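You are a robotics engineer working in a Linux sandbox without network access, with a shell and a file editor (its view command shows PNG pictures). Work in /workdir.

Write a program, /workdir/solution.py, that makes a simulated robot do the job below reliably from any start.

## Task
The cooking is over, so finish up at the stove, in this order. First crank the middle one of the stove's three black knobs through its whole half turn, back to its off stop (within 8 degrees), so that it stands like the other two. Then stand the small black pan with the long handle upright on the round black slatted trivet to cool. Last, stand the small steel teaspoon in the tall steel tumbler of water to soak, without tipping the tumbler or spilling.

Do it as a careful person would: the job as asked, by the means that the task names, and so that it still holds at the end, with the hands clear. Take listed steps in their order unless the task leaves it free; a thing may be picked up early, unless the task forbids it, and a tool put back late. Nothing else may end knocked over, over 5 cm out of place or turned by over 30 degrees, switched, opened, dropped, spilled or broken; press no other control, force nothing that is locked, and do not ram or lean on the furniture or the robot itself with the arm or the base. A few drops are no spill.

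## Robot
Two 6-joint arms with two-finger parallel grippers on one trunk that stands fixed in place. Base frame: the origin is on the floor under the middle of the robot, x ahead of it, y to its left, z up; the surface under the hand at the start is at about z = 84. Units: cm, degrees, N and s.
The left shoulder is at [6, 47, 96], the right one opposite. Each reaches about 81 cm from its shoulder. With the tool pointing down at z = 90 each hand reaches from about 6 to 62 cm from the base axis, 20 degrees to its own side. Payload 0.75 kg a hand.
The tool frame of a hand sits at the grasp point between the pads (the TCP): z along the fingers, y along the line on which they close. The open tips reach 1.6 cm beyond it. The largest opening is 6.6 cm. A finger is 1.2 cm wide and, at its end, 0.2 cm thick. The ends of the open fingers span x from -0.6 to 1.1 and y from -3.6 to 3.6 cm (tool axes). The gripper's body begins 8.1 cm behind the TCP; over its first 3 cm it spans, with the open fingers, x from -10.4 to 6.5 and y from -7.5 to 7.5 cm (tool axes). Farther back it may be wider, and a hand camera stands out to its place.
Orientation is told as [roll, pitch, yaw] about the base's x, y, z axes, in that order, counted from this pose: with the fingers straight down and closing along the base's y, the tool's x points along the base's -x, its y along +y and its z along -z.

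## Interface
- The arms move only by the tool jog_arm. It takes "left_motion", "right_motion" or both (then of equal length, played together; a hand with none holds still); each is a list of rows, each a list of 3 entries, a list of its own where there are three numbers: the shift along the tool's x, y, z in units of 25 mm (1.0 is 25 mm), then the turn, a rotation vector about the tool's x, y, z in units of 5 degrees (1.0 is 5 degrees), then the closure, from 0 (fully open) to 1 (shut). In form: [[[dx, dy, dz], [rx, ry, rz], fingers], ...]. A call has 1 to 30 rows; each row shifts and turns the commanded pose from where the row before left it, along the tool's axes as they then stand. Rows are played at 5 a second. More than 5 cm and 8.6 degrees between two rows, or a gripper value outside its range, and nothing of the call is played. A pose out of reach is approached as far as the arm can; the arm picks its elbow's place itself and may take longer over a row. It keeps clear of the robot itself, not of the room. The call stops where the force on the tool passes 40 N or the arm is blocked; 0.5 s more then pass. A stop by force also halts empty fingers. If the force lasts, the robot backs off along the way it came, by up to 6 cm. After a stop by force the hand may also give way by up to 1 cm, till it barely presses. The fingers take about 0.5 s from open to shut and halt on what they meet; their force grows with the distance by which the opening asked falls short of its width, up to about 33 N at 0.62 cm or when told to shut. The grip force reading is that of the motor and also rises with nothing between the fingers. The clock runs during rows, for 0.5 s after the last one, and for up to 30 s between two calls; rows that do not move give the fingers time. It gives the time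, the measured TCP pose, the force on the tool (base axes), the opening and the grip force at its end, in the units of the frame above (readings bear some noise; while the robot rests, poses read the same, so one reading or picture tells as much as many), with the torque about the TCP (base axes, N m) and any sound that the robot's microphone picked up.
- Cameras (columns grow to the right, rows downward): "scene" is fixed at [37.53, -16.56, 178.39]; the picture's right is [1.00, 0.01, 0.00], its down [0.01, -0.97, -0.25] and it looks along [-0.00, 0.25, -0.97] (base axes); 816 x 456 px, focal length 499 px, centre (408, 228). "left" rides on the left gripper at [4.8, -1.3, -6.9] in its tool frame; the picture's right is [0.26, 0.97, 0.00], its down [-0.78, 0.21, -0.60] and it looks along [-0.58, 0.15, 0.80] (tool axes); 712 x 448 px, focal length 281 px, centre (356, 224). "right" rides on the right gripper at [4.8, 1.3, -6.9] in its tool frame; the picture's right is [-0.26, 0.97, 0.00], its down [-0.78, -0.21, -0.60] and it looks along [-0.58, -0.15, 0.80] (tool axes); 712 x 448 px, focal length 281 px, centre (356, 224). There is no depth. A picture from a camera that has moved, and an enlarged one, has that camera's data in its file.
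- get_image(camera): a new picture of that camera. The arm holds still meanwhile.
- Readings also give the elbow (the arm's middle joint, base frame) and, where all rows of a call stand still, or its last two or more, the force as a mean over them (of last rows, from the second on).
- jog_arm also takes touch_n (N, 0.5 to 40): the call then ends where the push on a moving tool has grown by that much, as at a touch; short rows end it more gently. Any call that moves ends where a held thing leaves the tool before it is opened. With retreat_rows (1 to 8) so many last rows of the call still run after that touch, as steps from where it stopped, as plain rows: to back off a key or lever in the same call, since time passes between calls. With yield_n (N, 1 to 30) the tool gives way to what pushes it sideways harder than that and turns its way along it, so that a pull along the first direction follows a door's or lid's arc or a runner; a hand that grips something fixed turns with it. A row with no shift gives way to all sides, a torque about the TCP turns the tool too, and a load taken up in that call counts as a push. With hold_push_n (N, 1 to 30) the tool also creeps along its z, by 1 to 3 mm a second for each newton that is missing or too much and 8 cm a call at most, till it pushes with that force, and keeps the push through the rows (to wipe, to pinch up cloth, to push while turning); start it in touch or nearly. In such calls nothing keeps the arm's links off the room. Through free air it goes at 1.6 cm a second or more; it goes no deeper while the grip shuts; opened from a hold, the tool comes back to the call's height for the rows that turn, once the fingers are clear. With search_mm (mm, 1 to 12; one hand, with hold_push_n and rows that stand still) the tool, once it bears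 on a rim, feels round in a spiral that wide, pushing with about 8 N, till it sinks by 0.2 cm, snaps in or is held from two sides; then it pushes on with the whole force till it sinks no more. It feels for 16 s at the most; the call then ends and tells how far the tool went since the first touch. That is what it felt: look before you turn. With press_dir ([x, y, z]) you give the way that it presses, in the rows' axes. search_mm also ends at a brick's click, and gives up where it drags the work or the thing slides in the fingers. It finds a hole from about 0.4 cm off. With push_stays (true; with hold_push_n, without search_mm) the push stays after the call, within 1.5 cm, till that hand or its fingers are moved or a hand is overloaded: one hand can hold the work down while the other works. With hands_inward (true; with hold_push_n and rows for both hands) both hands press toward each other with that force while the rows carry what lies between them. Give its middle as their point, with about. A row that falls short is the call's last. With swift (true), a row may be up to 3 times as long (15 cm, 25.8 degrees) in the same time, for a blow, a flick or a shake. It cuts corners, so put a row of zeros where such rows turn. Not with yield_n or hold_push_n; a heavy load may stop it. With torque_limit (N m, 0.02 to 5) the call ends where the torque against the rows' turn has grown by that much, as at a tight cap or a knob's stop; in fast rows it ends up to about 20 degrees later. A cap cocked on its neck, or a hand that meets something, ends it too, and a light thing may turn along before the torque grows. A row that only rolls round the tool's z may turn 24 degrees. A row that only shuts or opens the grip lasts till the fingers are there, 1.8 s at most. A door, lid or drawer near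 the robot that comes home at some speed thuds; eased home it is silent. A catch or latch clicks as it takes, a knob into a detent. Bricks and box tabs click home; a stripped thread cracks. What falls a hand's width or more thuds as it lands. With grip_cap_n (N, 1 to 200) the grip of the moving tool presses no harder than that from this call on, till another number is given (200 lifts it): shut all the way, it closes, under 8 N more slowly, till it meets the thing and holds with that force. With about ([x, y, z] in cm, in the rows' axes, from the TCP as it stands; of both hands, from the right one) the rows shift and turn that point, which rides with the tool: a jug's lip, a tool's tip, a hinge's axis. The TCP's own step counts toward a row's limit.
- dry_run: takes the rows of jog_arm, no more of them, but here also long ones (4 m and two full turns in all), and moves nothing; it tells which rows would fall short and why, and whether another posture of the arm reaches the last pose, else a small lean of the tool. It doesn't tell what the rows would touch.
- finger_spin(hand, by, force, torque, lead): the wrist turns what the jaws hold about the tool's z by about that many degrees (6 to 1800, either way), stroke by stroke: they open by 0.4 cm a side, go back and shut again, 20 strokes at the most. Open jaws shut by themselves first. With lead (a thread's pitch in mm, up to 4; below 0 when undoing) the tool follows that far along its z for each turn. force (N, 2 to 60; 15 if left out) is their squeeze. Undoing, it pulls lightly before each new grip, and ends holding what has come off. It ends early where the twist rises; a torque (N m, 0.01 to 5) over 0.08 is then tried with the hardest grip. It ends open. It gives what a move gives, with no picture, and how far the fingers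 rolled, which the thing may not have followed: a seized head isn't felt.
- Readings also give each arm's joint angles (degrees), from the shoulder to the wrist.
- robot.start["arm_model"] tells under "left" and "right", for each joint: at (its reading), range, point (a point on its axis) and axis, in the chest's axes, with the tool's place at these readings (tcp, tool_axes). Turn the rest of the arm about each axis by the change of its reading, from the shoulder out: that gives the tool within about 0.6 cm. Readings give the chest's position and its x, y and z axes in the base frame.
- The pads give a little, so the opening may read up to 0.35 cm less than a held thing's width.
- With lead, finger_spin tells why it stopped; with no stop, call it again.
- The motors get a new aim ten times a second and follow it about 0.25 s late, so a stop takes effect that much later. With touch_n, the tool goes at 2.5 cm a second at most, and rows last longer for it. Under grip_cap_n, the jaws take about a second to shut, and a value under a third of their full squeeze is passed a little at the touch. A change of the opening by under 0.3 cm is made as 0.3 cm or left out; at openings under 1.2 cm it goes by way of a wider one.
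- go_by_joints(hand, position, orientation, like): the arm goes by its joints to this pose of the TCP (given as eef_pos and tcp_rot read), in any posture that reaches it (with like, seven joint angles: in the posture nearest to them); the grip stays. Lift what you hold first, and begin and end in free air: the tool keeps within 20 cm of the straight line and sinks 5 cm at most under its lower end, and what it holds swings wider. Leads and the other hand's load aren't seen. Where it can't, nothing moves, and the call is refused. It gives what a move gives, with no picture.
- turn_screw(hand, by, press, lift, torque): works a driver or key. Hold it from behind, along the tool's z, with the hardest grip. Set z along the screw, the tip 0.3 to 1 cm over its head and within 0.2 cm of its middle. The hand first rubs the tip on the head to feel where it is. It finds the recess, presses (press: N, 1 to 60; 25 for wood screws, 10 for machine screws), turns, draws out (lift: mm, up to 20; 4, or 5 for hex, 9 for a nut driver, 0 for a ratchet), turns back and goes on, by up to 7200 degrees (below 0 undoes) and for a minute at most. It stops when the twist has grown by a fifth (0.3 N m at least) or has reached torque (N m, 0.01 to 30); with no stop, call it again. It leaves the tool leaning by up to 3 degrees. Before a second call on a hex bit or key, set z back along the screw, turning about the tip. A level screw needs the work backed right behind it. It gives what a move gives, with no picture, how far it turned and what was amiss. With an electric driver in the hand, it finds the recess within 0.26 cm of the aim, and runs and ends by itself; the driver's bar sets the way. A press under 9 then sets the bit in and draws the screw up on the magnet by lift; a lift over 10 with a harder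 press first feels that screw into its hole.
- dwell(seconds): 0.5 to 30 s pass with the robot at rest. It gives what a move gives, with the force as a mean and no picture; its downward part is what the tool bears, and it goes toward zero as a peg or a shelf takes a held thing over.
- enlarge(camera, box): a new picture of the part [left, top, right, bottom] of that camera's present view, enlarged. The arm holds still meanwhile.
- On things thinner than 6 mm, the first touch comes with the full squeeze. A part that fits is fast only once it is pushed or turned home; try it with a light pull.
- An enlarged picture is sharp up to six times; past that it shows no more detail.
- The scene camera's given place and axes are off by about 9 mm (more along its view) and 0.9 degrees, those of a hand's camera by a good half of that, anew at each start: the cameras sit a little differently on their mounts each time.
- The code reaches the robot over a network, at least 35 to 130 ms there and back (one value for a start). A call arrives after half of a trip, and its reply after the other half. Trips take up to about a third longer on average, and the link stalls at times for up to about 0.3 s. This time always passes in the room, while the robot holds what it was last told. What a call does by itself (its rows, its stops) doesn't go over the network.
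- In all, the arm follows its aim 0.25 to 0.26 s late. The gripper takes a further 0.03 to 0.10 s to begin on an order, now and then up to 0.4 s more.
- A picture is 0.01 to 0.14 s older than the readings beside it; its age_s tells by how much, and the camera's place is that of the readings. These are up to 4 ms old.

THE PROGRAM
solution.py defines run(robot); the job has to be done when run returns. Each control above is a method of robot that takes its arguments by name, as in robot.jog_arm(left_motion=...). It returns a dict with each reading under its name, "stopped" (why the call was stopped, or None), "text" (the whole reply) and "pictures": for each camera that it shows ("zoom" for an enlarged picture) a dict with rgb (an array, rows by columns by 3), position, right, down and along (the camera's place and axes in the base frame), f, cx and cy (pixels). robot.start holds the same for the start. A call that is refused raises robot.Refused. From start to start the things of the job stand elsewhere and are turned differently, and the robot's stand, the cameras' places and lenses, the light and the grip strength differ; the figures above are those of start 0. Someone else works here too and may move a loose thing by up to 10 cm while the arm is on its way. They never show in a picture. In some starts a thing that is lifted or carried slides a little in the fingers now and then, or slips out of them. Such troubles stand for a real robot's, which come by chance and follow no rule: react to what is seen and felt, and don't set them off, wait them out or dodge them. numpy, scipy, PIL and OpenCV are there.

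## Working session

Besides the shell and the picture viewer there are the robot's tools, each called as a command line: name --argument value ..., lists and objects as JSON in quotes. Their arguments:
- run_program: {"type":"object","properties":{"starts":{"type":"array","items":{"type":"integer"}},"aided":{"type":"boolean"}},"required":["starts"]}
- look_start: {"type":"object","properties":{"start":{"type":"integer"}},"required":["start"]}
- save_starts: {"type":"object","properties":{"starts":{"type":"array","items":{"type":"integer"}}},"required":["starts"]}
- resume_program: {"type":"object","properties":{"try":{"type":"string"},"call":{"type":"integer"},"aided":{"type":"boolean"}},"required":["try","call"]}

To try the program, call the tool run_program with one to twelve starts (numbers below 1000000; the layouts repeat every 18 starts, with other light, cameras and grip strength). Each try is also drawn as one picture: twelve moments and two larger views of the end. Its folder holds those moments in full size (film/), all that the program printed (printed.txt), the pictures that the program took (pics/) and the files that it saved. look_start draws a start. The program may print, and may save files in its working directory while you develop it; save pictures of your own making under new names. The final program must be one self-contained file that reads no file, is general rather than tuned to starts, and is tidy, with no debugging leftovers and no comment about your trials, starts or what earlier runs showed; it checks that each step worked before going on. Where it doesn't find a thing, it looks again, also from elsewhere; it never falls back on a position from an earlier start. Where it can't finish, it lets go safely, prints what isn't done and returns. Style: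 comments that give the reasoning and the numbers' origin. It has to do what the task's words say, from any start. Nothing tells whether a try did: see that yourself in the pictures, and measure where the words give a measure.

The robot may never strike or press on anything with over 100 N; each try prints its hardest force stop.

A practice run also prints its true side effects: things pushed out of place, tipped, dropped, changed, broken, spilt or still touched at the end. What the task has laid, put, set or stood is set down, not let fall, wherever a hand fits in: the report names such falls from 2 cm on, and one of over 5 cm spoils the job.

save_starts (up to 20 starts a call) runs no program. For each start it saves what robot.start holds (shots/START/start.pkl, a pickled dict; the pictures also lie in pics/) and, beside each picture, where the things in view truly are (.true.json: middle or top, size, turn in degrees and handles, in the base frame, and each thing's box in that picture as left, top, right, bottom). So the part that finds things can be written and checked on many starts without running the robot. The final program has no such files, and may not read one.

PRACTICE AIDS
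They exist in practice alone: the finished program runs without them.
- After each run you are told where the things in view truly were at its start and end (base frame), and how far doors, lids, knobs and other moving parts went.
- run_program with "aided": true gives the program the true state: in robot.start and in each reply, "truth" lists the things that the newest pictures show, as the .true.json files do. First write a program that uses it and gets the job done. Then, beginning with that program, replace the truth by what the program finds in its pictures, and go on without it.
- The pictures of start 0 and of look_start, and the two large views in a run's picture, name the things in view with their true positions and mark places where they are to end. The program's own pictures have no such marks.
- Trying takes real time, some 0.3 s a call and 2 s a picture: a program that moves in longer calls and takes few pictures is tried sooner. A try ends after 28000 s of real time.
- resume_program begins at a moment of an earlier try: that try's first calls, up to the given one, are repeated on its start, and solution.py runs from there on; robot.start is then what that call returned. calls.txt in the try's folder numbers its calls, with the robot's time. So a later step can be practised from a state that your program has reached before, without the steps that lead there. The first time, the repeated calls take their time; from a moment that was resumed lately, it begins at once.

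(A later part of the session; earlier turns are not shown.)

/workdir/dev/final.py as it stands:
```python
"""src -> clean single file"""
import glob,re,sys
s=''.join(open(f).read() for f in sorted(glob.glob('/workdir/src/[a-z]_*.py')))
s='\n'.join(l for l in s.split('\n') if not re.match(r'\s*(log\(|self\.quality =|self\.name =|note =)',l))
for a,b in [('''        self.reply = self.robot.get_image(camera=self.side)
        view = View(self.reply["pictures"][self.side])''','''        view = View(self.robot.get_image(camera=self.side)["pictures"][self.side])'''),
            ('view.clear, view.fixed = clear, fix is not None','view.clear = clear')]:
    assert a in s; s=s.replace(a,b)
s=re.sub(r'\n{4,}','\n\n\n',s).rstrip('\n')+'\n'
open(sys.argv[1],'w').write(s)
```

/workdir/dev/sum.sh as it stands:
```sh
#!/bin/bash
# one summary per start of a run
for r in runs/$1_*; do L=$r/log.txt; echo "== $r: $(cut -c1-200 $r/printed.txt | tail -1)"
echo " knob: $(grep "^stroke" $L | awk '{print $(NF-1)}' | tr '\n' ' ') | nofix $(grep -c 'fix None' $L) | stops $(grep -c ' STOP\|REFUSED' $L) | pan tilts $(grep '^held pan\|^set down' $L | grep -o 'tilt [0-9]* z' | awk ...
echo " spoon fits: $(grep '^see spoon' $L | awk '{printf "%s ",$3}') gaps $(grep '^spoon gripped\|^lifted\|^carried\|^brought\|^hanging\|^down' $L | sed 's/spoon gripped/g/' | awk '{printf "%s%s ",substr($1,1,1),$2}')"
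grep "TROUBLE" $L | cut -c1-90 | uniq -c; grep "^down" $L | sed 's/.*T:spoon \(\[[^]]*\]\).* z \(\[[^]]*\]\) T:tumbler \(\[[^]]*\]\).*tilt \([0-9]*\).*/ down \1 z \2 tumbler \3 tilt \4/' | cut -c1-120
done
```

```bash
cd /workdir && ls src dev && dev/sum.sh 034 | head -150
```

```text
dev:
base.py
build.sh
dbg.py
dio.py
e1.py
e2.py
e3.py
e4.py
e5.py
e6.py
final.py
kin.py
lg.sh
mont.py
probe_need.py
probe_zoom.py
replay.py
sum.sh
travel.py
x1.py
x2.py
x3.py
x4.py
x5.py
x6.py
x7.py

src:
a_head.py
b_kin.py
c_view.py
d_arm.py
e_knobfind.py
f_things.py
g_kitchen.py
h_knob.py
i_pan.py
j_spoon.py
z_run.py
== runs/034_start102: All done.
 knob: 4.16 2.30 4.74  | nofix 1 | stops 0 | pan tilts 0 0 1 1 1 1  | scene spoon 0.81 0.78 0.78 0.63 None 
 spoon fits: 0.88 0.87 0.68 0.68 0.68 0.69  gaps g0.69 l0.69 c0.69 g0.69 l0.69 b0.69 h0.69 d0.69 
 down [43.5, -16.9, 91.4] z [84.4, 98.4] tumbler [44.0, -17.0, 89.2] tilt 0
== runs/034_start111: All done.
 knob: 4.41 2.17 4.65  | nofix 1 | stops 0 | pan tilts 3 2 3 3 0 0  | scene spoon 0.91 0.85 0.88 0.86 0.85 0.80 None 
 spoon fits: 0.88 0.34 0.42 0.47 0.65 0.67 0.79  gaps g0.45 l0.45 c0.45 g0.70 l0.70 b0.70 h0.70 d0.70 
      2 TROUBLE the spoon is no longer where it was seen
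 down [43.6, -16.7, 91.4] z [84.4, 98.4] tumbler [44.0, -17.0, 89.2] tilt 0
== runs/034_start112: All done.
 knob: 4.26 2.17 4.67  | nofix 0 | stops 2 | pan tilts 3 1 1 1 1 1 4 2 2 2 2  | scene spoon 0.94 0.88 0.88 0.88 0.79 0.72 None 
 spoon fits: 0.86 0.86 0.69 0.80 0.74 0.70 0.78 0.77  gaps g0.68 l0.68 c0.00 g0.46 l0.46 c0.00 g0.68 l0.68 b0.68 h0.68 d0.68 
 down [43.4, -16.4, 91.4] z [84.4, 98.4] tumbler [44.0, -17.0, 89.2] tilt 0
== runs/034_start210: All done.
 knob: 4.41 2.14 4.56  | nofix 5 | stops 0 | pan tilts 3 2 3 3 3 3  | scene spoon 0.74 0.67 0.68 0.55 None 
 spoon fits: 0.78 0.85 0.67 0.69 0.68 0.76  gaps g0.69 l0.69 c0.69 g0.69 l0.69 b0.67 h0.67 d0.67 
 down [43.7, -17.0, 91.5] z [84.5, 98.5] tumbler [44.0, -17.0, 89.2] tilt 0
== runs/034_start211: All done.
 knob: 4.35 2.29 4.67  | nofix 2 | stops 1 | pan tilts 0 1 0 0 0 1  | scene spoon 0.79 0.79 0.79 0.60 0.61 None 
 spoon fits: 0.87 0.90 0.69 0.82 0.72 0.80 0.68 0.78  gaps g0.67 l0.67 c0.67 g0.70 l0.00 g0.67 l0.67 b0.67 h0.67 d0.67 
      1 TROUBLE the spoon has slipped out of the fingers
 down [44.1, -12.6, 91.6] z [84.6, 98.6] tumbler [44.0, -12.0, 89.2] tilt 0
== runs/034_start226: All done.
 knob: 4.45 2.20 4.60  | nofix 3 | stops 0 | pan tilts 1 1 1 0 1 0  | scene spoon None None None None None 
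 spoon fits: 0.86 0.86 0.66 0.79 0.69 0.77  gaps g0.68 l0.68 c0.68 g0.68 l0.68 b0.68 h0.68 d0.68 
 down [44.4, -17.2, 91.9] z [84.9, 98.9] tumbler [44.0, -17.0, 89.2] tilt 0
== runs/034_start228: All done.
 knob: 4.37 2.24 4.67  | nofix 6 | stops 0 | pan tilts 2 1 1 3 1 1  | scene spoon 0.78 0.74 0.75 0.62 None 
 spoon fits: 0.82 0.88 0.67 0.76 0.80 0.80  gaps g0.68 l0.68 c0.68 g0.68 l0.68 b0.68 h0.68 d0.68 
 down [43.6, -17.3, 91.4] z [84.5, 98.4] tumbler [44.0, -17.0, 89.2] tilt 0
```

```bash
cd /workdir; ls runs/034_start112; cut -c1-220 runs/034_start112/log.txt | tail -90
```

```text
calls.txt
film
film.png
log.txt
pics
printed.txt
solution.py
find tint [64.37 -1.27] -0.00
find tint [62.30 -7.60] -0.01
find tint [75.23 35.08] -0.02
find tint [75.93 30.78] -0.05
find tint [30.47 15.13] 0.01
find (([40.78 -0.35] 0.79) ([41.87 -0.91] 0.53))
survey ((pan ([35.19 28.27 85.80] 2.00 0.72)) (trivet ([37.01 28.26 84.00] 0.00 0.70)) (tumbler ([42.55 -16.73 84.00] 0.00 0.81)) (spoon ([40.78 -0.35 84.00] -27.79 0.79)))
soak plan [40.78 -0.35 84.00] -27.79 0.94 right 0
lay plan 0.12 0.00 left (3.30 30 0 0) [37.75 3.02 84.00] 20.00 1.60
left swing 281.40 [41.02 0.71 105.00] [-0.44 0.28 0.77] None (55.40 29.40 0.00 53.30 -13.10 72.50 31.60)
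left  move [42.13 -1.06 94.23] miss [0.04 0.01 0.03] [-0.02 0.28 -0.16] sag [0.06 -0.12 0.30 -0.15 -0.31 0.07] F (-3.70 6.20 -2.30)
left look 285.60 fix ([0.07 -0.15 0.16] [-0.60 -0.70 0.16]) shift [-1.87 -0.87 0.47] tilt [-1.41 -2.53 -0.04] roll 2.25 (160 0.64 124) gap 6.57
see spoon 0.74 [0.06 -0.15 0.00] -27.83 -3.39 T:spoon [44.9, -1.9, 84.7] yaw -28.0 tilt 0 z [84.0, 85.4]
left  move [42.20 -1.18 91.23] miss [0.07 0.14 -0.09] [-0.08 -0.01 -0.00] sag [0.13 -0.06 0.08 -0.10 -0.16 0.07] F (5.50 -6.00 0.70)
left look 289.30 fix ([-0.09 -0.05 0.01] [-0.03 0.03 -0.31]) shift [-1.96 -0.92 0.48] tilt [-1.55 -2.43 -0.13] roll 2.50 (160 0.55 117) gap 6.57
see spoon 0.70 [0.07 0.01 -0.00] -28.24 -0.32 T:spoon [44.9, -1.9, 84.7] yaw -28.0 tilt 0 z [84.0, 85.4]
left  move [43.59 -1.88 87.44] miss [0.08 -0.15 -0.14] [0.26 0.09 -0.01] sag [0.18 -0.32 0.43 -0.36 -0.19 0.29] F (4.30 -5.90 -1.20)
left  move [43.59 -1.88 85.24] miss [0.11 0.02 0.53] [-0.32 -0.48 0.26] sag [0.18 -0.32 0.43 -0.36 -0.19 0.29] F (11.30 -12.40 6.30)
spoon gripped 0.46 [0.03 -0.10 0.16] T:spoon [44.8, -2.1, 84.7] yaw -28.0 tilt 14 z [83.7, 85.8]
left  move [43.59 -1.88 87.24] miss [-0.17 0.05 -0.12] [-0.14 0.11 -0.01] sag [0.10 -0.25 0.16 -0.23 -0.12 0.09] F (-6.90 10.80 -3.10)
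lifted 0.46 T:spoon [44.7, -1.9, 86.1] yaw -27.0 tilt 14 z [84.9, 87.2]
left STOP stopped in row 10 (left hand): the held thing left the tool; the commanded pose is now the measured one (-0.50 1.10 0.50)
carried 0.00 T:spoon [42.8, 0.5, 84.7] yaw -16.0 tilt 0 z [84.0, 85.4]
left  move [40.00 2.02 92.89] miss [0.16 -0.08 -0.46] [-0.01 0.20 0.36] sag [0.19 -0.62 0.31 -0.32 0.06 0.34] F (1.70 -4.00 -1.70)
left T:spoon [42.8, 0.5, 84.7] yaw -16.0 tilt 0 z [84.0, 85.4]
left  move [39.53 3.12 105.00] miss [0.15 -0.00 -0.20] [-0.15 0.21 0.09] sag [0.30 -0.86 0.53 -0.40 -0.02 0.48] F (5.30 -7.40 0.80)
left swing 309.40 [16.00 20.00 108.00] [0.35 -0.42 -0.13] None (64.30 -11.00 0.00 99.60 1.20 94.00 66.90)
find (([35.00 28.84] 0.71) ([36.45 29.17] 0.37))
find (([37.01 28.26] 0.70) ([37.54 27.67] 0.57))
handle 2.00 0.90 0.85
find (([42.55 -16.73] 0.81) ([43.08 -16.40] 0.53))
find tint [42.55 -16.73] -0.05
find tint [43.08 -16.40] -0.04
find tint [64.35 -1.26] 0.01
find tint [61.05 42.79] -0.01
find tint [42.09 -15.63] -0.05
find tint [62.31 -7.60] -0.01
find tint [75.23 35.08] -0.03
find tint [76.12 30.96] -0.02
find (([38.51 1.54] 0.72) ([40.89 0.85] 0.38))
survey ((pan ([35.21 28.27 85.80] 2.00 0.72)) (trivet ([37.01 28.26 84.00] 0.00 0.70)) (tumbler ([42.55 -16.73 84.00] 0.00 0.81)) (spoon ([38.51 1.54 84.00] -17.09 0.72)))
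soak plan [38.51 1.54 84.00] -17.09 0.44 right 0
right swing 318.50 [48.00 -20.00 107.00] [-0.16 -0.11 1.04] None (50.30 4.10 0.00 112.50 -97.50 49.40 116.20)
right fingers [-0.78 0.21 0.07 -0.60 -0.49 0.37] 1.00 0.23
right swing 322.00 [34.11 -2.66 105.00] [0.08 -0.30 0.76] None (72.20 30.10 0.00 56.70 -41.90 91.30 87.80)
right  move [35.71 2.40 93.75] miss [0.03 -0.04 0.17] [0.21 0.20 0.23] sag [0.04 -0.03 0.31 -0.14 -0.28 0.10] F (-5.20 -17.10 -3.60)
right look 325.60 fix ([-2.23 1.70 0.21] [3.03 -0.94 1.29]) shift [-2.23 1.70 0.21] tilt [2.29 -0.75 2.15] roll 1.15 (160 0.50 124) gap 6.61
see spoon 0.78 [0.13 -0.13 0.00] -16.83 -5.66 T:spoon [42.8, 0.5, 84.7] yaw -16.0 tilt 0 z [84.0, 85.4]
right  move [35.85 2.31 90.75] miss [-0.05 -0.05 -0.39] [0.12 0.24 -0.37] sag [0.06 -0.12 0.09 -0.27 -0.11 0.14] F (0.50 3.30 -1.50)
right look 329.50 fix ([-0.03 -0.04 -0.11] [-0.01 0.03 -0.01]) shift [-2.26 1.67 0.09] tilt [2.28 -0.72 2.13] roll 1.14 (160 0.37 92) gap 6.61
see spoon 0.77 [-0.06 -0.00 0.00] -16.81 -5.54 T:spoon [42.8, 0.5, 84.7] yaw -16.0 tilt 0 z [84.0, 85.4]
right  move [37.73 1.77 87.32] miss [-0.01 0.02 -0.12] [-0.14 0.09 -0.12] sag [0.06 -0.11 -0.06 -0.29 0.08 0.14] F (-1.20 -5.20 -2.10)
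right  move [37.73 1.77 85.12] miss [0.03 0.03 0.57] [-0.35 -0.29 0.13] sag [0.06 -0.11 -0.06 -0.29 0.08 0.14] F (-2.80 -5.90 1.60)
spoon gripped 0.68 [0.03 0.06 0.22] T:spoon [42.9, 0.5, 84.8] yaw -16.0 tilt 0 z [84.0, 85.5]
right  move [35.82 2.39 90.97] miss [-0.06 0.02 -0.15] [0.04 0.11 0.14] sag [0.04 -0.16 -0.09 -0.35 0.13 -0.02] F (-0.20 -0.60 -2.90)
lifted 0.68 T:spoon [41.0, 1.0, 89.9] yaw -17.0 tilt 0 z [89.2, 90.6]
right look 348.80 fix ([0.42 -0.24 0.51] [-0.25 -0.85 0.47]) shift [-1.85 1.43 0.60] tilt [2.17 -1.56 2.48] roll 0.93 (160 0.66 131) gap 0.68
brought 0.68 T:spoon [35.4, -17.5, 105.6] yaw 14.0 tilt 91 z [98.6, 112.6]
left swing 351.70 [35.04 -2.60 105.00] [-0.39 0.35 0.57] None (55.70 14.00 0.00 85.80 10.30 33.50 -9.30)
left  move [35.04 -2.60 102.00] miss [-0.06 0.18 -0.07] [0.02 0.33 0.18] sag [0.04 0.13 -0.17 -0.00 -0.16 0.14] F (-0.10 -1.10 -1.20)
left look 354.90 fix ([-0.01 0.44 -0.14] [0.25 0.85 0.17]) shift [-1.97 -0.48 0.35] tilt [-1.50 -1.20 0.43] roll 3.08 (160 0.57 114) gap 6.57
first tumbler 0.90 [-0.21 0.25 0.00]
right  move [41.68 -16.76 109.02] miss [-0.10 -0.02 0.11] [0.16 0.24 -0.25] sag [0.11 0.33 -0.49 -0.21 0.27 0.11] F (-1.80 -5.80 -5.70)
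right look 358.70 fix ([0.14 -0.22 0.07] [-0.10 -0.47 0.01]) shift [-1.71 1.21 0.67] tilt [2.14 -2.03 2.43] roll 0.82 (158 0.52 99) gap 0.68
watch tumbler 0.90 [-0.13 0.31 0.00]
hanging 0.68 ((0.44 [0.23 -0.42 14.38] [0.00 0.19 -0.00])) T:spoon [43.9, -17.1, 105.5] yaw -28.0 tilt 91 z [98.5, 112.5]
right  move [41.57 -16.76 95.21] miss [0.17 0.13 0.32] [-0.03 0.38 -0.16] sag [0.11 0.33 -0.49 -0.21 0.27 0.11] F (-1.60 -1.70 -0.80)
down 0.68 [0.25 0.11 0.72] (-1.60 -1.70 -0.80) T:spoon [43.4, -16.4, 91.4] yaw -176.0 tilt 88 z [84.4, 98.4] T:tumbler [44.0, -17.0, 89.2] yaw -90.0 tilt 0 z [84.0, 94.4]
right  move [37.27 -16.56 101.52] miss [0.09 0.33 -0.06] [-0.02 -0.01 0.21] sag [0.02 -0.05 -0.08 -0.23 0.17 -0.05] F (2.50 7.00 -0.40)
right  move [33.10 -17.40 109.64] miss [-0.02 -0.12 0.17] [0.01 -0.07 -0.03] sag [0.07 0.09 -0.02 -0.34 0.07 0.18] F (1.90 -0.70 -1.10)
end T:spoon [45.5, -16.5, 90.9] yaw 178.0 tilt 70 z [84.0, 97.8] T:tumbler [44.0, -17.0, 89.2] yaw -90.0 tilt 0 z [84.0, 94.4]
watch tumbler 0.81 [-0.14 0.39 0.00]
stands [0.79 0.47 0.93 0.43 0.87 0.24 0.40 0.20 0.50 0.88 0.27 0.81 0.26 0.88 0.92 0.57]
left  move [34.96 -1.95 105.00] miss [0.06 0.12 0.26] [0.05 0.07 -0.29] sag [0.04 0.23 -0.00 -0.09 -0.50 0.09] F (2.40 -2.60 0.90)
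left swing 376.60 [16.00 20.00 108.00] [0.21 -0.39 -0.19] None (65.20 -10.90 0.00 99.30 0.70 93.30 67.60)
right swing 379.50 [16.00 -20.00 108.00] [0.12 0.01 -0.59] None (64.90 -11.70 0.00 101.50 0.80 94.10 66.50)
find (([35.00 28.85] 0.71) ([36.39 29.19] 0.37))
find (([37.01 28.26] 0.70) ([37.56 27.70] 0.56))
handle 2.00 0.90 0.82
find (([42.54 -16.73] 0.80) ([43.20 -16.67] 0.48))
find tint [42.54 -16.73] -0.04
find tint [43.20 -16.67] -0.04
find tint [64.36 -1.27] 0.00
find tint [61.04 42.79] -0.01
find tint [62.30 -7.61] -0.01
find tint [75.91 30.78] -0.04
find tint [30.56 15.04] -0.01
find tint [75.30 45.11] -0.03
find (([25.43 14.68] 0.25) ([45.50 -1.96] 0.23))
survey ((pan ([35.19 28.27 85.80] 2.00 0.72)) (trivet ([37.01 28.26 84.00] 0.00 0.70)) (tumbler ([42.54 -16.73 84.00] 0.00 0.80)) (spoon None))
```

```bash
cd /workdir && python3 dev/final.py solution.py && python3 tmp/unused.py solution.py; awk 'length>120' solution.py | wc -l; python3 -m py_compile solution.py && wc solution.py && sed -n 1,420p solution.py
```

```text
local candidates score
local candidates score
undefined []
0
 1516  9759 76583 solution.py
"""Finish up at the stove: middle knob off, pan onto the trivet, teaspoon into the tumbler.

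The arms are soft and their readings are some degrees off, so nothing is done on readings alone.
The scene camera gives a plan of the counter. Each picture of a hand camera is matched to the
counter's grain in that plan, which tells where the hand really is, and the things are found in
the same pictures by their outlines. All places are in the plan's frame (nearly the base frame),
in cm and degrees. The sizes of the things and of the fingers were measured in enlarged pictures.
"""
import copy
import itertools

import cv2
import numpy as np
from scipy.ndimage import map_coordinates
from scipy.optimize import least_squares
from scipy.spatial.transform import Rotation

COUNTER = 84.0                     # height of the work surface, from the robot's description
X, Y, UP = np.eye(3)
ORIGIN = np.zeros(3), np.eye(3)    # a pose is a place and a matrix of axes
DOWN = np.diag([-1.0, 1.0, -1.0])  # the tool's axes at roll, pitch and yaw 0


class Trouble(Exception):
    """An attempt cannot go on; the text says why."""


# ---------------------------------------------------------------------------------- geometry

def unit(v):
    return np.asarray(v, float) / np.linalg.norm(v)


def rotation(vector):
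    """The matrix of a rotation vector in degrees (or of a stack of them)."""
    return Rotation.from_rotvec(vector, degrees=True).as_matrix()


def rotation_vector(matrix):
    return Rotation.from_matrix(matrix).as_rotvec(degrees=True)


def heading(azimuth, dip=0.0):
    """The unit vector at this azimuth (from x toward y), pointing dip below the level."""
    a, d = np.radians([azimuth, dip])
    return np.array([np.cos(a) * np.cos(d), np.sin(a) * np.cos(d), -np.sin(d)])


def azimuth_of(v):
    return np.degrees(np.arctan2(v[1], v[0]))


def wrapped(degrees):
    return (degrees + 180) % 360 - 180


def level_distance(a, b):
    return np.linalg.norm((np.asarray(a) - b)[..., :2], axis=-1)


def pointing(azimuth, dip, roll=0.0):
    """Tool axes with the fingers along that heading; at roll 0 the camera is underneath."""
    z, y = heading(azimuth, dip), heading(azimuth + 90)
    return np.column_stack([np.cross(y, z), y, z]) @ rotation(roll * UP)


def circle(centre, radius, count=24):
    return centre + radius * np.array([heading(a) for a in np.arange(count) * 360 / count])


def climb(score, mean, spread, samples, rounds):
    """The best point of a bumpy score(points, round): sample, keep the best, narrow down."""
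    random = np.random.default_rng(0)
    covariance = np.diag(np.square(spread))
    for index in range(rounds):
        points = random.multivariate_normal(mean, covariance, samples)
        best = points[np.argsort(-score(points, index))[:samples // 15]]
        mean, covariance = best.mean(0), 0.8 * np.cov(best.T) + 0.2 * covariance
    return mean


# -------------------------------------------------------------------------------- kinematics

# From robot.start["arm_model"]: shoulder to elbow, elbow to wrist, wrist to TCP, and the angle
# by which the elbow stands off the upper arm's axis. The third of the seven joints stays at 0.
UPPER_ARM, FOREARM, HAND, ELBOW_OFFSET = 30.59, 30.0, 20.0, 11.25
JOINT_RANGE = np.array([[-175, -104, 2, -170, -105, -165], [175, 70, 178, 170, 126, 165]])
SIDES = {"left": 1, "right": -1}


def shoulder(side):
    return np.array([6.0, 47.0 * SIDES[side], 96.0])


def stretch(side, place, axes):
    """How far the wrist is from the shoulder; the straight arm has 60.6 cm."""
    return np.linalg.norm(place - HAND * axes[:, 2] - shoulder(side))


def joints_for(side, place, axes):
    """The six joint angles for a pose, with the elbow up and the wrist bent the positive way."""
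    wrist = place - HAND * axes[:, 2] - shoulder(side)
    span = min(np.linalg.norm(wrist), UPPER_ARM + FOREARM - 1e-3)
    line = np.degrees(np.arctan2(np.hypot(wrist[0], wrist[1]), wrist[2]))
    upper, fore = (np.degrees(np.arccos((a * a + span * span - b * b) / (2 * a * span)))
                   for a, b in ((UPPER_ARM, FOREARM), (FOREARM, UPPER_ARM)))
    swing, lift = azimuth_of(wrist), line - upper - ELBOW_OFFSET
    forearm = rotation(swing * UP) @ rotation((line + fore) * Y)
    twist, bend, roll = Rotation.from_matrix(forearm.T @ axes).as_euler("ZYZ", degrees=True)
    mirror = -SIDES[side]
    return np.array([mirror * swing, lift, line + fore - lift, mirror * twist, bend, mirror * roll])


def pose_for(side, joints):
    swing, lift, elbow, twist, bend, roll = joints
    mirror = -SIDES[side]
    plane = rotation(mirror * swing * UP)
    upper, fore = plane @ rotation((lift + ELBOW_OFFSET) * Y), plane @ rotation((lift + elbow) * Y)
    axes = fore @ Rotation.from_euler("ZYZ", [mirror * twist, bend, mirror * roll], degrees=True).as_matrix()
    return shoulder(side) + UPPER_ARM * upper[:, 2] + FOREARM * fore[:, 2] + HAND * axes[:, 2], axes


def lags(side, joints):
    """By how many degrees each joint trails its command while it falls, and while it rises.

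    Read off the joint angles after moves either way. The shoulder's sag and friction grow with
    the lever of the arm's weight, for which the middle of the hand stands here.
    """
    place, axes = pose_for(side, joints)
    lever = level_distance(place - HAND / 2 * axes[:, 2], shoulder(side))
    return np.array([[-0.17, -0.25 - 0.045 * lever, -0.8, -0.3, -0.25, -0.33],
                     [0.17, 0.4 - 0.012 * lever, 0.08, 0.3, 0.25, 0.28]])


def strain(side, place, axes):
    """0 for a comfortable pose, 1 or more for one that is not to be used.

    A nearly straight elbow shows its friction as a force that stops calls, a nearly straight
    wrist whirls its two rolling joints, and every joint needs room for corrections.
    """
    joints = joints_for(side, place, axes)
    room = np.minimum(joints - JOINT_RANGE[0], JOINT_RANGE[1] - joints).min()
    return max(0, (stretch(side, place, axes) - 55) / 4, (25 - joints[4]) / 15, (16 - room) / 10)


# ---------------------------------------------------------------------------------- pictures

def blur(image, sigma):
    return cv2.GaussianBlur(image, (0, 0), sigma)


def masked_blur(image, valid, sigma):
    weight = valid.astype(np.float32)
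    return blur(image * weight, sigma) / (blur(weight, sigma) + 1e-4)


def pick(image, pixels):
    """The image's values at any array of (column, row) pairs."""
    return map_coordinates(image, np.moveaxis(pixels, -1, 0)[::-1], order=1, mode="nearest")


class View:
    """A picture with its camera. Brightness is kept as a logarithm, so exposure drops out."""

    def __init__(self, picture):
        self.rgb = np.asarray(picture["rgb"], np.float32)
        self.grey = np.log(self.rgb.mean(2) + 8)
        self.clear = np.ones_like(self.grey)
        self.place = np.array(picture["position"], float)
        self.axes = np.column_stack([picture["right"], picture["down"], picture["along"]])
        self.focal = picture["f"]
        self.centre = np.array([picture["cx"], picture["cy"]]) - 0.5

    def pixels(self, points):
        local = (points - self.place) @ self.axes
        return np.clip(self.centre + self.focal * local[..., :2] / np.maximum(local[..., 2:], 1e-2), -2e4, 2e4)

    def ray(self, pixel):
        return unit(self.axes @ np.append((pixel - self.centre) / self.focal, 1))

    def hide(self, points):
        """Leave out what the hull of these points covers."""
        ahead = points[(points - self.place) @ self.axes[:, 2] > 0.5]
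        if len(ahead) > 2:
            cv2.fillConvexPoly(self.clear, cv2.convexHull(self.pixels(ahead).astype(np.int32)), 0)

    def sample(self, points):
        """The brightness at a grid of points, and where it is seen."""
        pixels = self.pixels(points).astype(np.float32)
        return (cv2.remap(self.grey, pixels, None, cv2.INTER_LINEAR),
                cv2.remap(self.clear, pixels, None, cv2.INTER_LINEAR) > 0.99)


def plane_grid(box, height, cell):
    """Points on a level plane; box is (least x, least y, most x, most y), rows run along x."""
    x, y = np.meshgrid(np.arange(box[0], box[2], cell), np.arange(box[1], box[3], cell), indexing="ij")
    return np.stack([x, y, np.full_like(x, height)], -1)


def scene_view(robot):
    """The scene camera's picture at twice its size, put together from its enlarged quarters."""
    plain = robot.get_image(camera="scene")["pictures"]["scene"]
    height, width = (size // 2 for size in plain["rgb"].shape[:2])
    whole = np.zeros((4 * height, 4 * width, 3), np.float32)
    for top, left in itertools.product((0, height), (0, width)):
        part = robot.enlarge(camera="scene", box=[left, top, left + width, top + height])["pictures"]["zoom"]["rgb"]
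        # Each quarter has its own exposure; what is burnt out stays white.
        gain = np.median(plain["rgb"][top:top + height, left:left + width]) / max(np.median(part), 1)
        whole[2 * top:2 * (top + height), 2 * left:2 * (left + width)] = np.where(part > 240, part, part * gain)
    return View({**plain, "rgb": whole, "f": 2 * plain["f"], "cx": 2 * plain["cx"], "cy": 2 * plain["cy"]})


def close_up(robot, scene, point):
    """The scene camera's picture round this point, enlarged five times; scene is its scene_view."""
    size = np.array(scene.grey.shape[::-1]) // 2
    corner = np.clip(scene.pixels(point) / 2 - size / 10, 0, size - size // 5).astype(int)
    return View(robot.enlarge(camera="scene", box=np.r_[corner, corner + size // 5].tolist())["pictures"]["zoom"])


class Plan:
    """The counter's grain from above, against which the hand cameras find their true pose."""

    BOX = (24, -45, 80, 55)  # the part of the counter that the hands reach
    CELL = 0.125             # about one pixel of a twice enlarged scene picture
    PATCH = 14               # half a patch, in cells: 3.6 cm hold a few streaks of the grain

    def __init__(self, view):
        self.points = plane_grid(self.BOX, COUNTER, self.CELL)
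        self.grain = self.grain_of(*view.sample(self.points), 0.9)

    @staticmethod
    def grain_of(grey, seen, fineness):
        """Fine detail at even contrast; glare (over 225 of 255) shows no grain."""
        seen = seen & (grey < np.log(225 + 8))
        detail = masked_blur(grey, seen, fineness) - masked_blur(grey, seen, 4)
        contrast = np.sqrt(masked_blur(detail * detail, seen, 8) + 0.02 ** 2)
        return np.tanh(detail / contrast / 1.5) * seen

    def matches(self, view, reach, fineness):
        """Patches of counter in the view, each with its likeness to the plan at every offset."""
        grey, seen = view.sample(self.points)
        distance = np.linalg.norm(self.points - view.place, axis=-1)
        seen &= (distance < 50) & (view.place[2] - COUNTER > 0.22 * distance)  # farther or flatter is a smear
        grain, half = self.grain_of(grey, seen, fineness), self.PATCH
        cover = cv2.blur((grain * self.grain != 0).astype(np.float32), (2 * half + 1,) * 2)
        cells = np.argwhere(cover[half:-half:half, half:-half:half] > 0.6) * half + half
        cells = cells[np.random.default_rng(0).permutation(len(cells))[:160]]
        padded, surfaces = np.pad(self.grain, reach), []
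        for i, j in cells:
            patch = grain[i - half:i + half + 1, j - half:j + half + 1]
            window = padded[i - half:i + half + 1 + 2 * reach, j - half:j + half + 1 + 2 * reach]
            energy = cv2.matchTemplate(window * window, np.ones_like(patch), cv2.TM_CCORR).clip(20)
            likeness = cv2.matchTemplate(window, patch, cv2.TM_CCORR) / np.sqrt(energy * np.sum(patch * patch) + 1e-3)
            surfaces.append(np.maximum(likeness, 0) ** 2)
        return self.points[cells[:, 0], cells[:, 1]], np.array(surfaces)

    def register(self, view, pivot, cm, degrees):
        """The shift and the turn about pivot that lay the view on the plan, or None.

        cm and degrees say how wrong the view's pose may be. A streak fixes a patch only across
        itself, so no patch is matched alone: the pose is sought that suits all of them at once.
        """
        spread = np.repeat([cm, degrees], 3)
        place, axes, best = view.place, view.axes, np.zeros(6)
        for narrowing in (1, 0.35, 0.12):
            reach = int(narrowing * 2 * (cm + 25 * np.radians(degrees)) / self.CELL) + 3
            points, surfaces = self.matches(view, reach, 1.3 if narrowing == 1 else 0.9)
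            if len(points) < 10:
                break
            rays = (points - view.place) @ view.axes

            def likeness(poses, stack):
                turns = rotation(poses[:, 3:])
                eyes = (pivot + poses[:, :3] + turns @ (place - pivot))[:, None]
                ways = rays @ (turns @ axes).transpose(0, 2, 1)
                hits = eyes[..., :2] + ways[..., :2] * (COUNTER - eyes[..., 2:]) / np.minimum(ways[..., 2:], -1e-3)
                rows, columns = np.moveaxis((hits - points[:, :2]) / self.CELL + reach, -1, 0)
                patches = np.broadcast_to(np.arange(len(points)), rows.shape)
                return map_coordinates(stack, [patches, rows, columns], order=1)

            def score(poses, index):
                smear = reach / 12 * 0.7 ** index
                stack = np.array([blur(s, smear) for s in surfaces]) if smear > 0.5 else surfaces
                return likeness(poses, stack).sum(1) - 0.15 * np.square(poses / spread).sum(1)

            best = climb(score, best, spread * narrowing, 1500 if narrowing == 1 else 450, 14)
            turn = rotation(best[3:])
            view.place, view.axes = pivot + best[:3] + turn @ (place - pivot), turn @ axes
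        else:
            fits = likeness(best[None], surfaces)[0]
            if (fits > 0.3).sum() >= max(6, 0.2 * len(fits)):
                return best[:3], turn
        view.place, view.axes = place, axes
        return None


# ------------------------------------------------------------------------------------- an arm

OPENING = 6.6  # the largest gap between the fingers
TIP = 1.6      # how far the fingertips reach beyond the TCP


def finger_hulls(gap):
    """Corner points (tool axes) round each finger as its camera sees it, with a margin."""
    corners = np.array([[0.65, -0.1, 1.75], [0.65, 0.35, 1.75], [-0.65, -0.1, 1.75], [1.5, 2.0, -2.2],
                        [2.4, 0.5, -3.8], [2.4, 2.3, -3.8], [2.5, 0.5, -5.0], [2.5, 3.2, -5.0],
                        [-3.5, 0.5, -6.9], [-3.5, 3.2, -6.9]]) + Y * gap / 2
    return corners, corners * [1, -1, 1]


def finger_edges(gap):
    """The straight edges (tool axes) that outline the fingertips, each with a point inside."""
    edges = np.array([[[0.51, 0.15, TIP], [1.12, 1.42, TIP - 3]],     # the ridge of the back
                      [[-0.51, 0.0, TIP], [-2.19, 0.46, TIP - 5]],    # the far edge of the pad
                      [[-0.51, 0.0, TIP], [0.51, 0.0, TIP]]]) + Y * gap / 2
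    inside = np.array([0.3, 0.2 + gap / 2, 0.0])
    return [(edge * mirror, inside * mirror) for mirror in ([1, 1, 1], [1, -1, 1]) for edge in edges]


class Arm:
    """Moves one hand to poses in the plan's frame, making up for friction and false readings."""

    def __init__(self, robot, side):
        self.robot, self.side = robot, side
        self.take(robot.start)
        place, axes = self.read
        camera = View(robot.start["pictures"][side])
        self.given_seat = axes.T @ (camera.place - place), axes.T @ camera.axes  # the camera in tool axes
        self.seat = None  # the same as measured
        self.closure = 0.0
        self.sag = np.zeros(6)  # what the joints miss beyond their lags: under a load, or after a stop
        self.command = self.command_for(joints_for(side, *self.read))
        # The true pose is the read one shifted, tilted (base axes) and rolled about the fingers.
        self.shift, self.tilt, self.roll = np.zeros(3), np.eye(3), np.eye(3)
        self.last_fix = None  # the pose at which these were last measured

    def take(self, reply):
        self.reading = reply
        turn = Rotation.from_euler("xyz", reply[self.side + "_tcp_rot"], degrees=True)
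        self.read = np.array(reply[self.side + "_eef_pos"], float), turn.as_matrix() @ DOWN
        self.gap = reply[self.side + "_finger_gap"]

    def pose(self):
        place, axes = self.read
        return place + self.shift, self.tilt @ axes @ self.roll

    def joints(self, place, axes):
        """The joint readings at which the hand truly has this pose."""
        return joints_for(self.side, place - self.shift, self.tilt.T @ axes @ self.roll.T)

    def pose_at(self, joints):
        place, axes = pose_for(self.side, joints)
        return place + self.shift, self.tilt @ axes @ self.roll

    def strain(self, place, axes):
        return strain(self.side, place - self.shift, self.tilt.T @ axes @ self.roll.T)

    def command_for(self, joints, sense=0):
        """The pose to command for these joint angles; sense is 1 for a joint on the rise, -1 for
        one that falls, and 0 for one that is to stay."""
        falling, rising = lags(self.side, joints) + self.sag
        return pose_for(self.side, joints + (rising + falling) / 2 + sense * (rising - falling) / 2)

    def play(self, commands, **options):
        """Send the tool through these commanded poses; False if the robot stopped on the way."""
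        rows = []
        for place, axes in commands:
            start, now = self.command
            turn = rotation_vector(now.T @ axes)
            count = int(max(np.linalg.norm(place - start) / 4.8, np.linalg.norm(turn) / 8.3)) + 1  # a row's limits
            for _ in range(count):
                shift = now.T @ (place - start) / count
                rows.append([(shift / 2.5).tolist(), (turn / count / 5).tolist(), self.closure])  # in a row's units
                now = now @ rotation(turn / count)
            self.command = place, axes
        for first in range(0, len(rows), 30):
            self.take(self.robot.jog_arm(**{self.side + "_motion": rows[first:first + 30]}, **options))
            if self.reading["stopped"]:
                self.command = self.command_for(joints_for(self.side, *self.read))  # the robot now holds it there
                return False
        return True

    def follow(self, path, free=True, **options):
        """Go through the poses of path, each joint commanded ahead by its lag.

        A joint sticks as long as its command lies between its two lags, so the command leads it
        on the side to which it moves and returns to the middle at the end, where nothing creeps.
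        Where the way was free, what a joint still misses is made up for in later moves.
        """
        now, sense, commands = joints_for(self.side, *self.read), np.zeros(6), []
        for pose in path:
            aim = self.joints(*pose)
            moves = np.abs(aim - now) > 0.07
            sense, now = np.where(moves, np.sign(aim - now), sense), np.where(moves, aim, now)
            commands.append(self.command_for(now, sense))
        if not self.play(commands + commands[-1:] * 2 + [self.command_for(now)], **options):
            return False
        if free:
            missing = np.clip(now - joints_for(self.side, *self.read), -2, 2)
            self.sag = np.clip(self.sag + 0.6 * np.abs(sense) * missing, -5, 5)
        return True

    def line_to(self, place, axes, step):
        start, now = self.pose()
        turn = rotation_vector(now.T @ axes)
        count = int(max(np.linalg.norm(place - start) / step, np.linalg.norm(turn) / min(7, 4 * step))) + 1
        return [(start + (place - start) * k / count, now @ rotation(turn * k / count)) for k in range(1, count + 1)]

    def move(self, place, axes=None, within=0.5, step=2.0, tries=4, **options):
        """Go straight to a pose, step cm a row, and correct till it is within so many cm."""
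        axes = self.pose()[1] if axes is None else axes
        for _ in range(tries):
            arrived = self.follow(self.line_to(place, axes, step), **options)
            miss = np.linalg.norm(self.pose()[0] - place)
            if not arrived or miss < within:
                return arrived
        return True

    def swing(self, place, axes):
        """Go by the joints, through free air; this also unwinds the wrist."""
```

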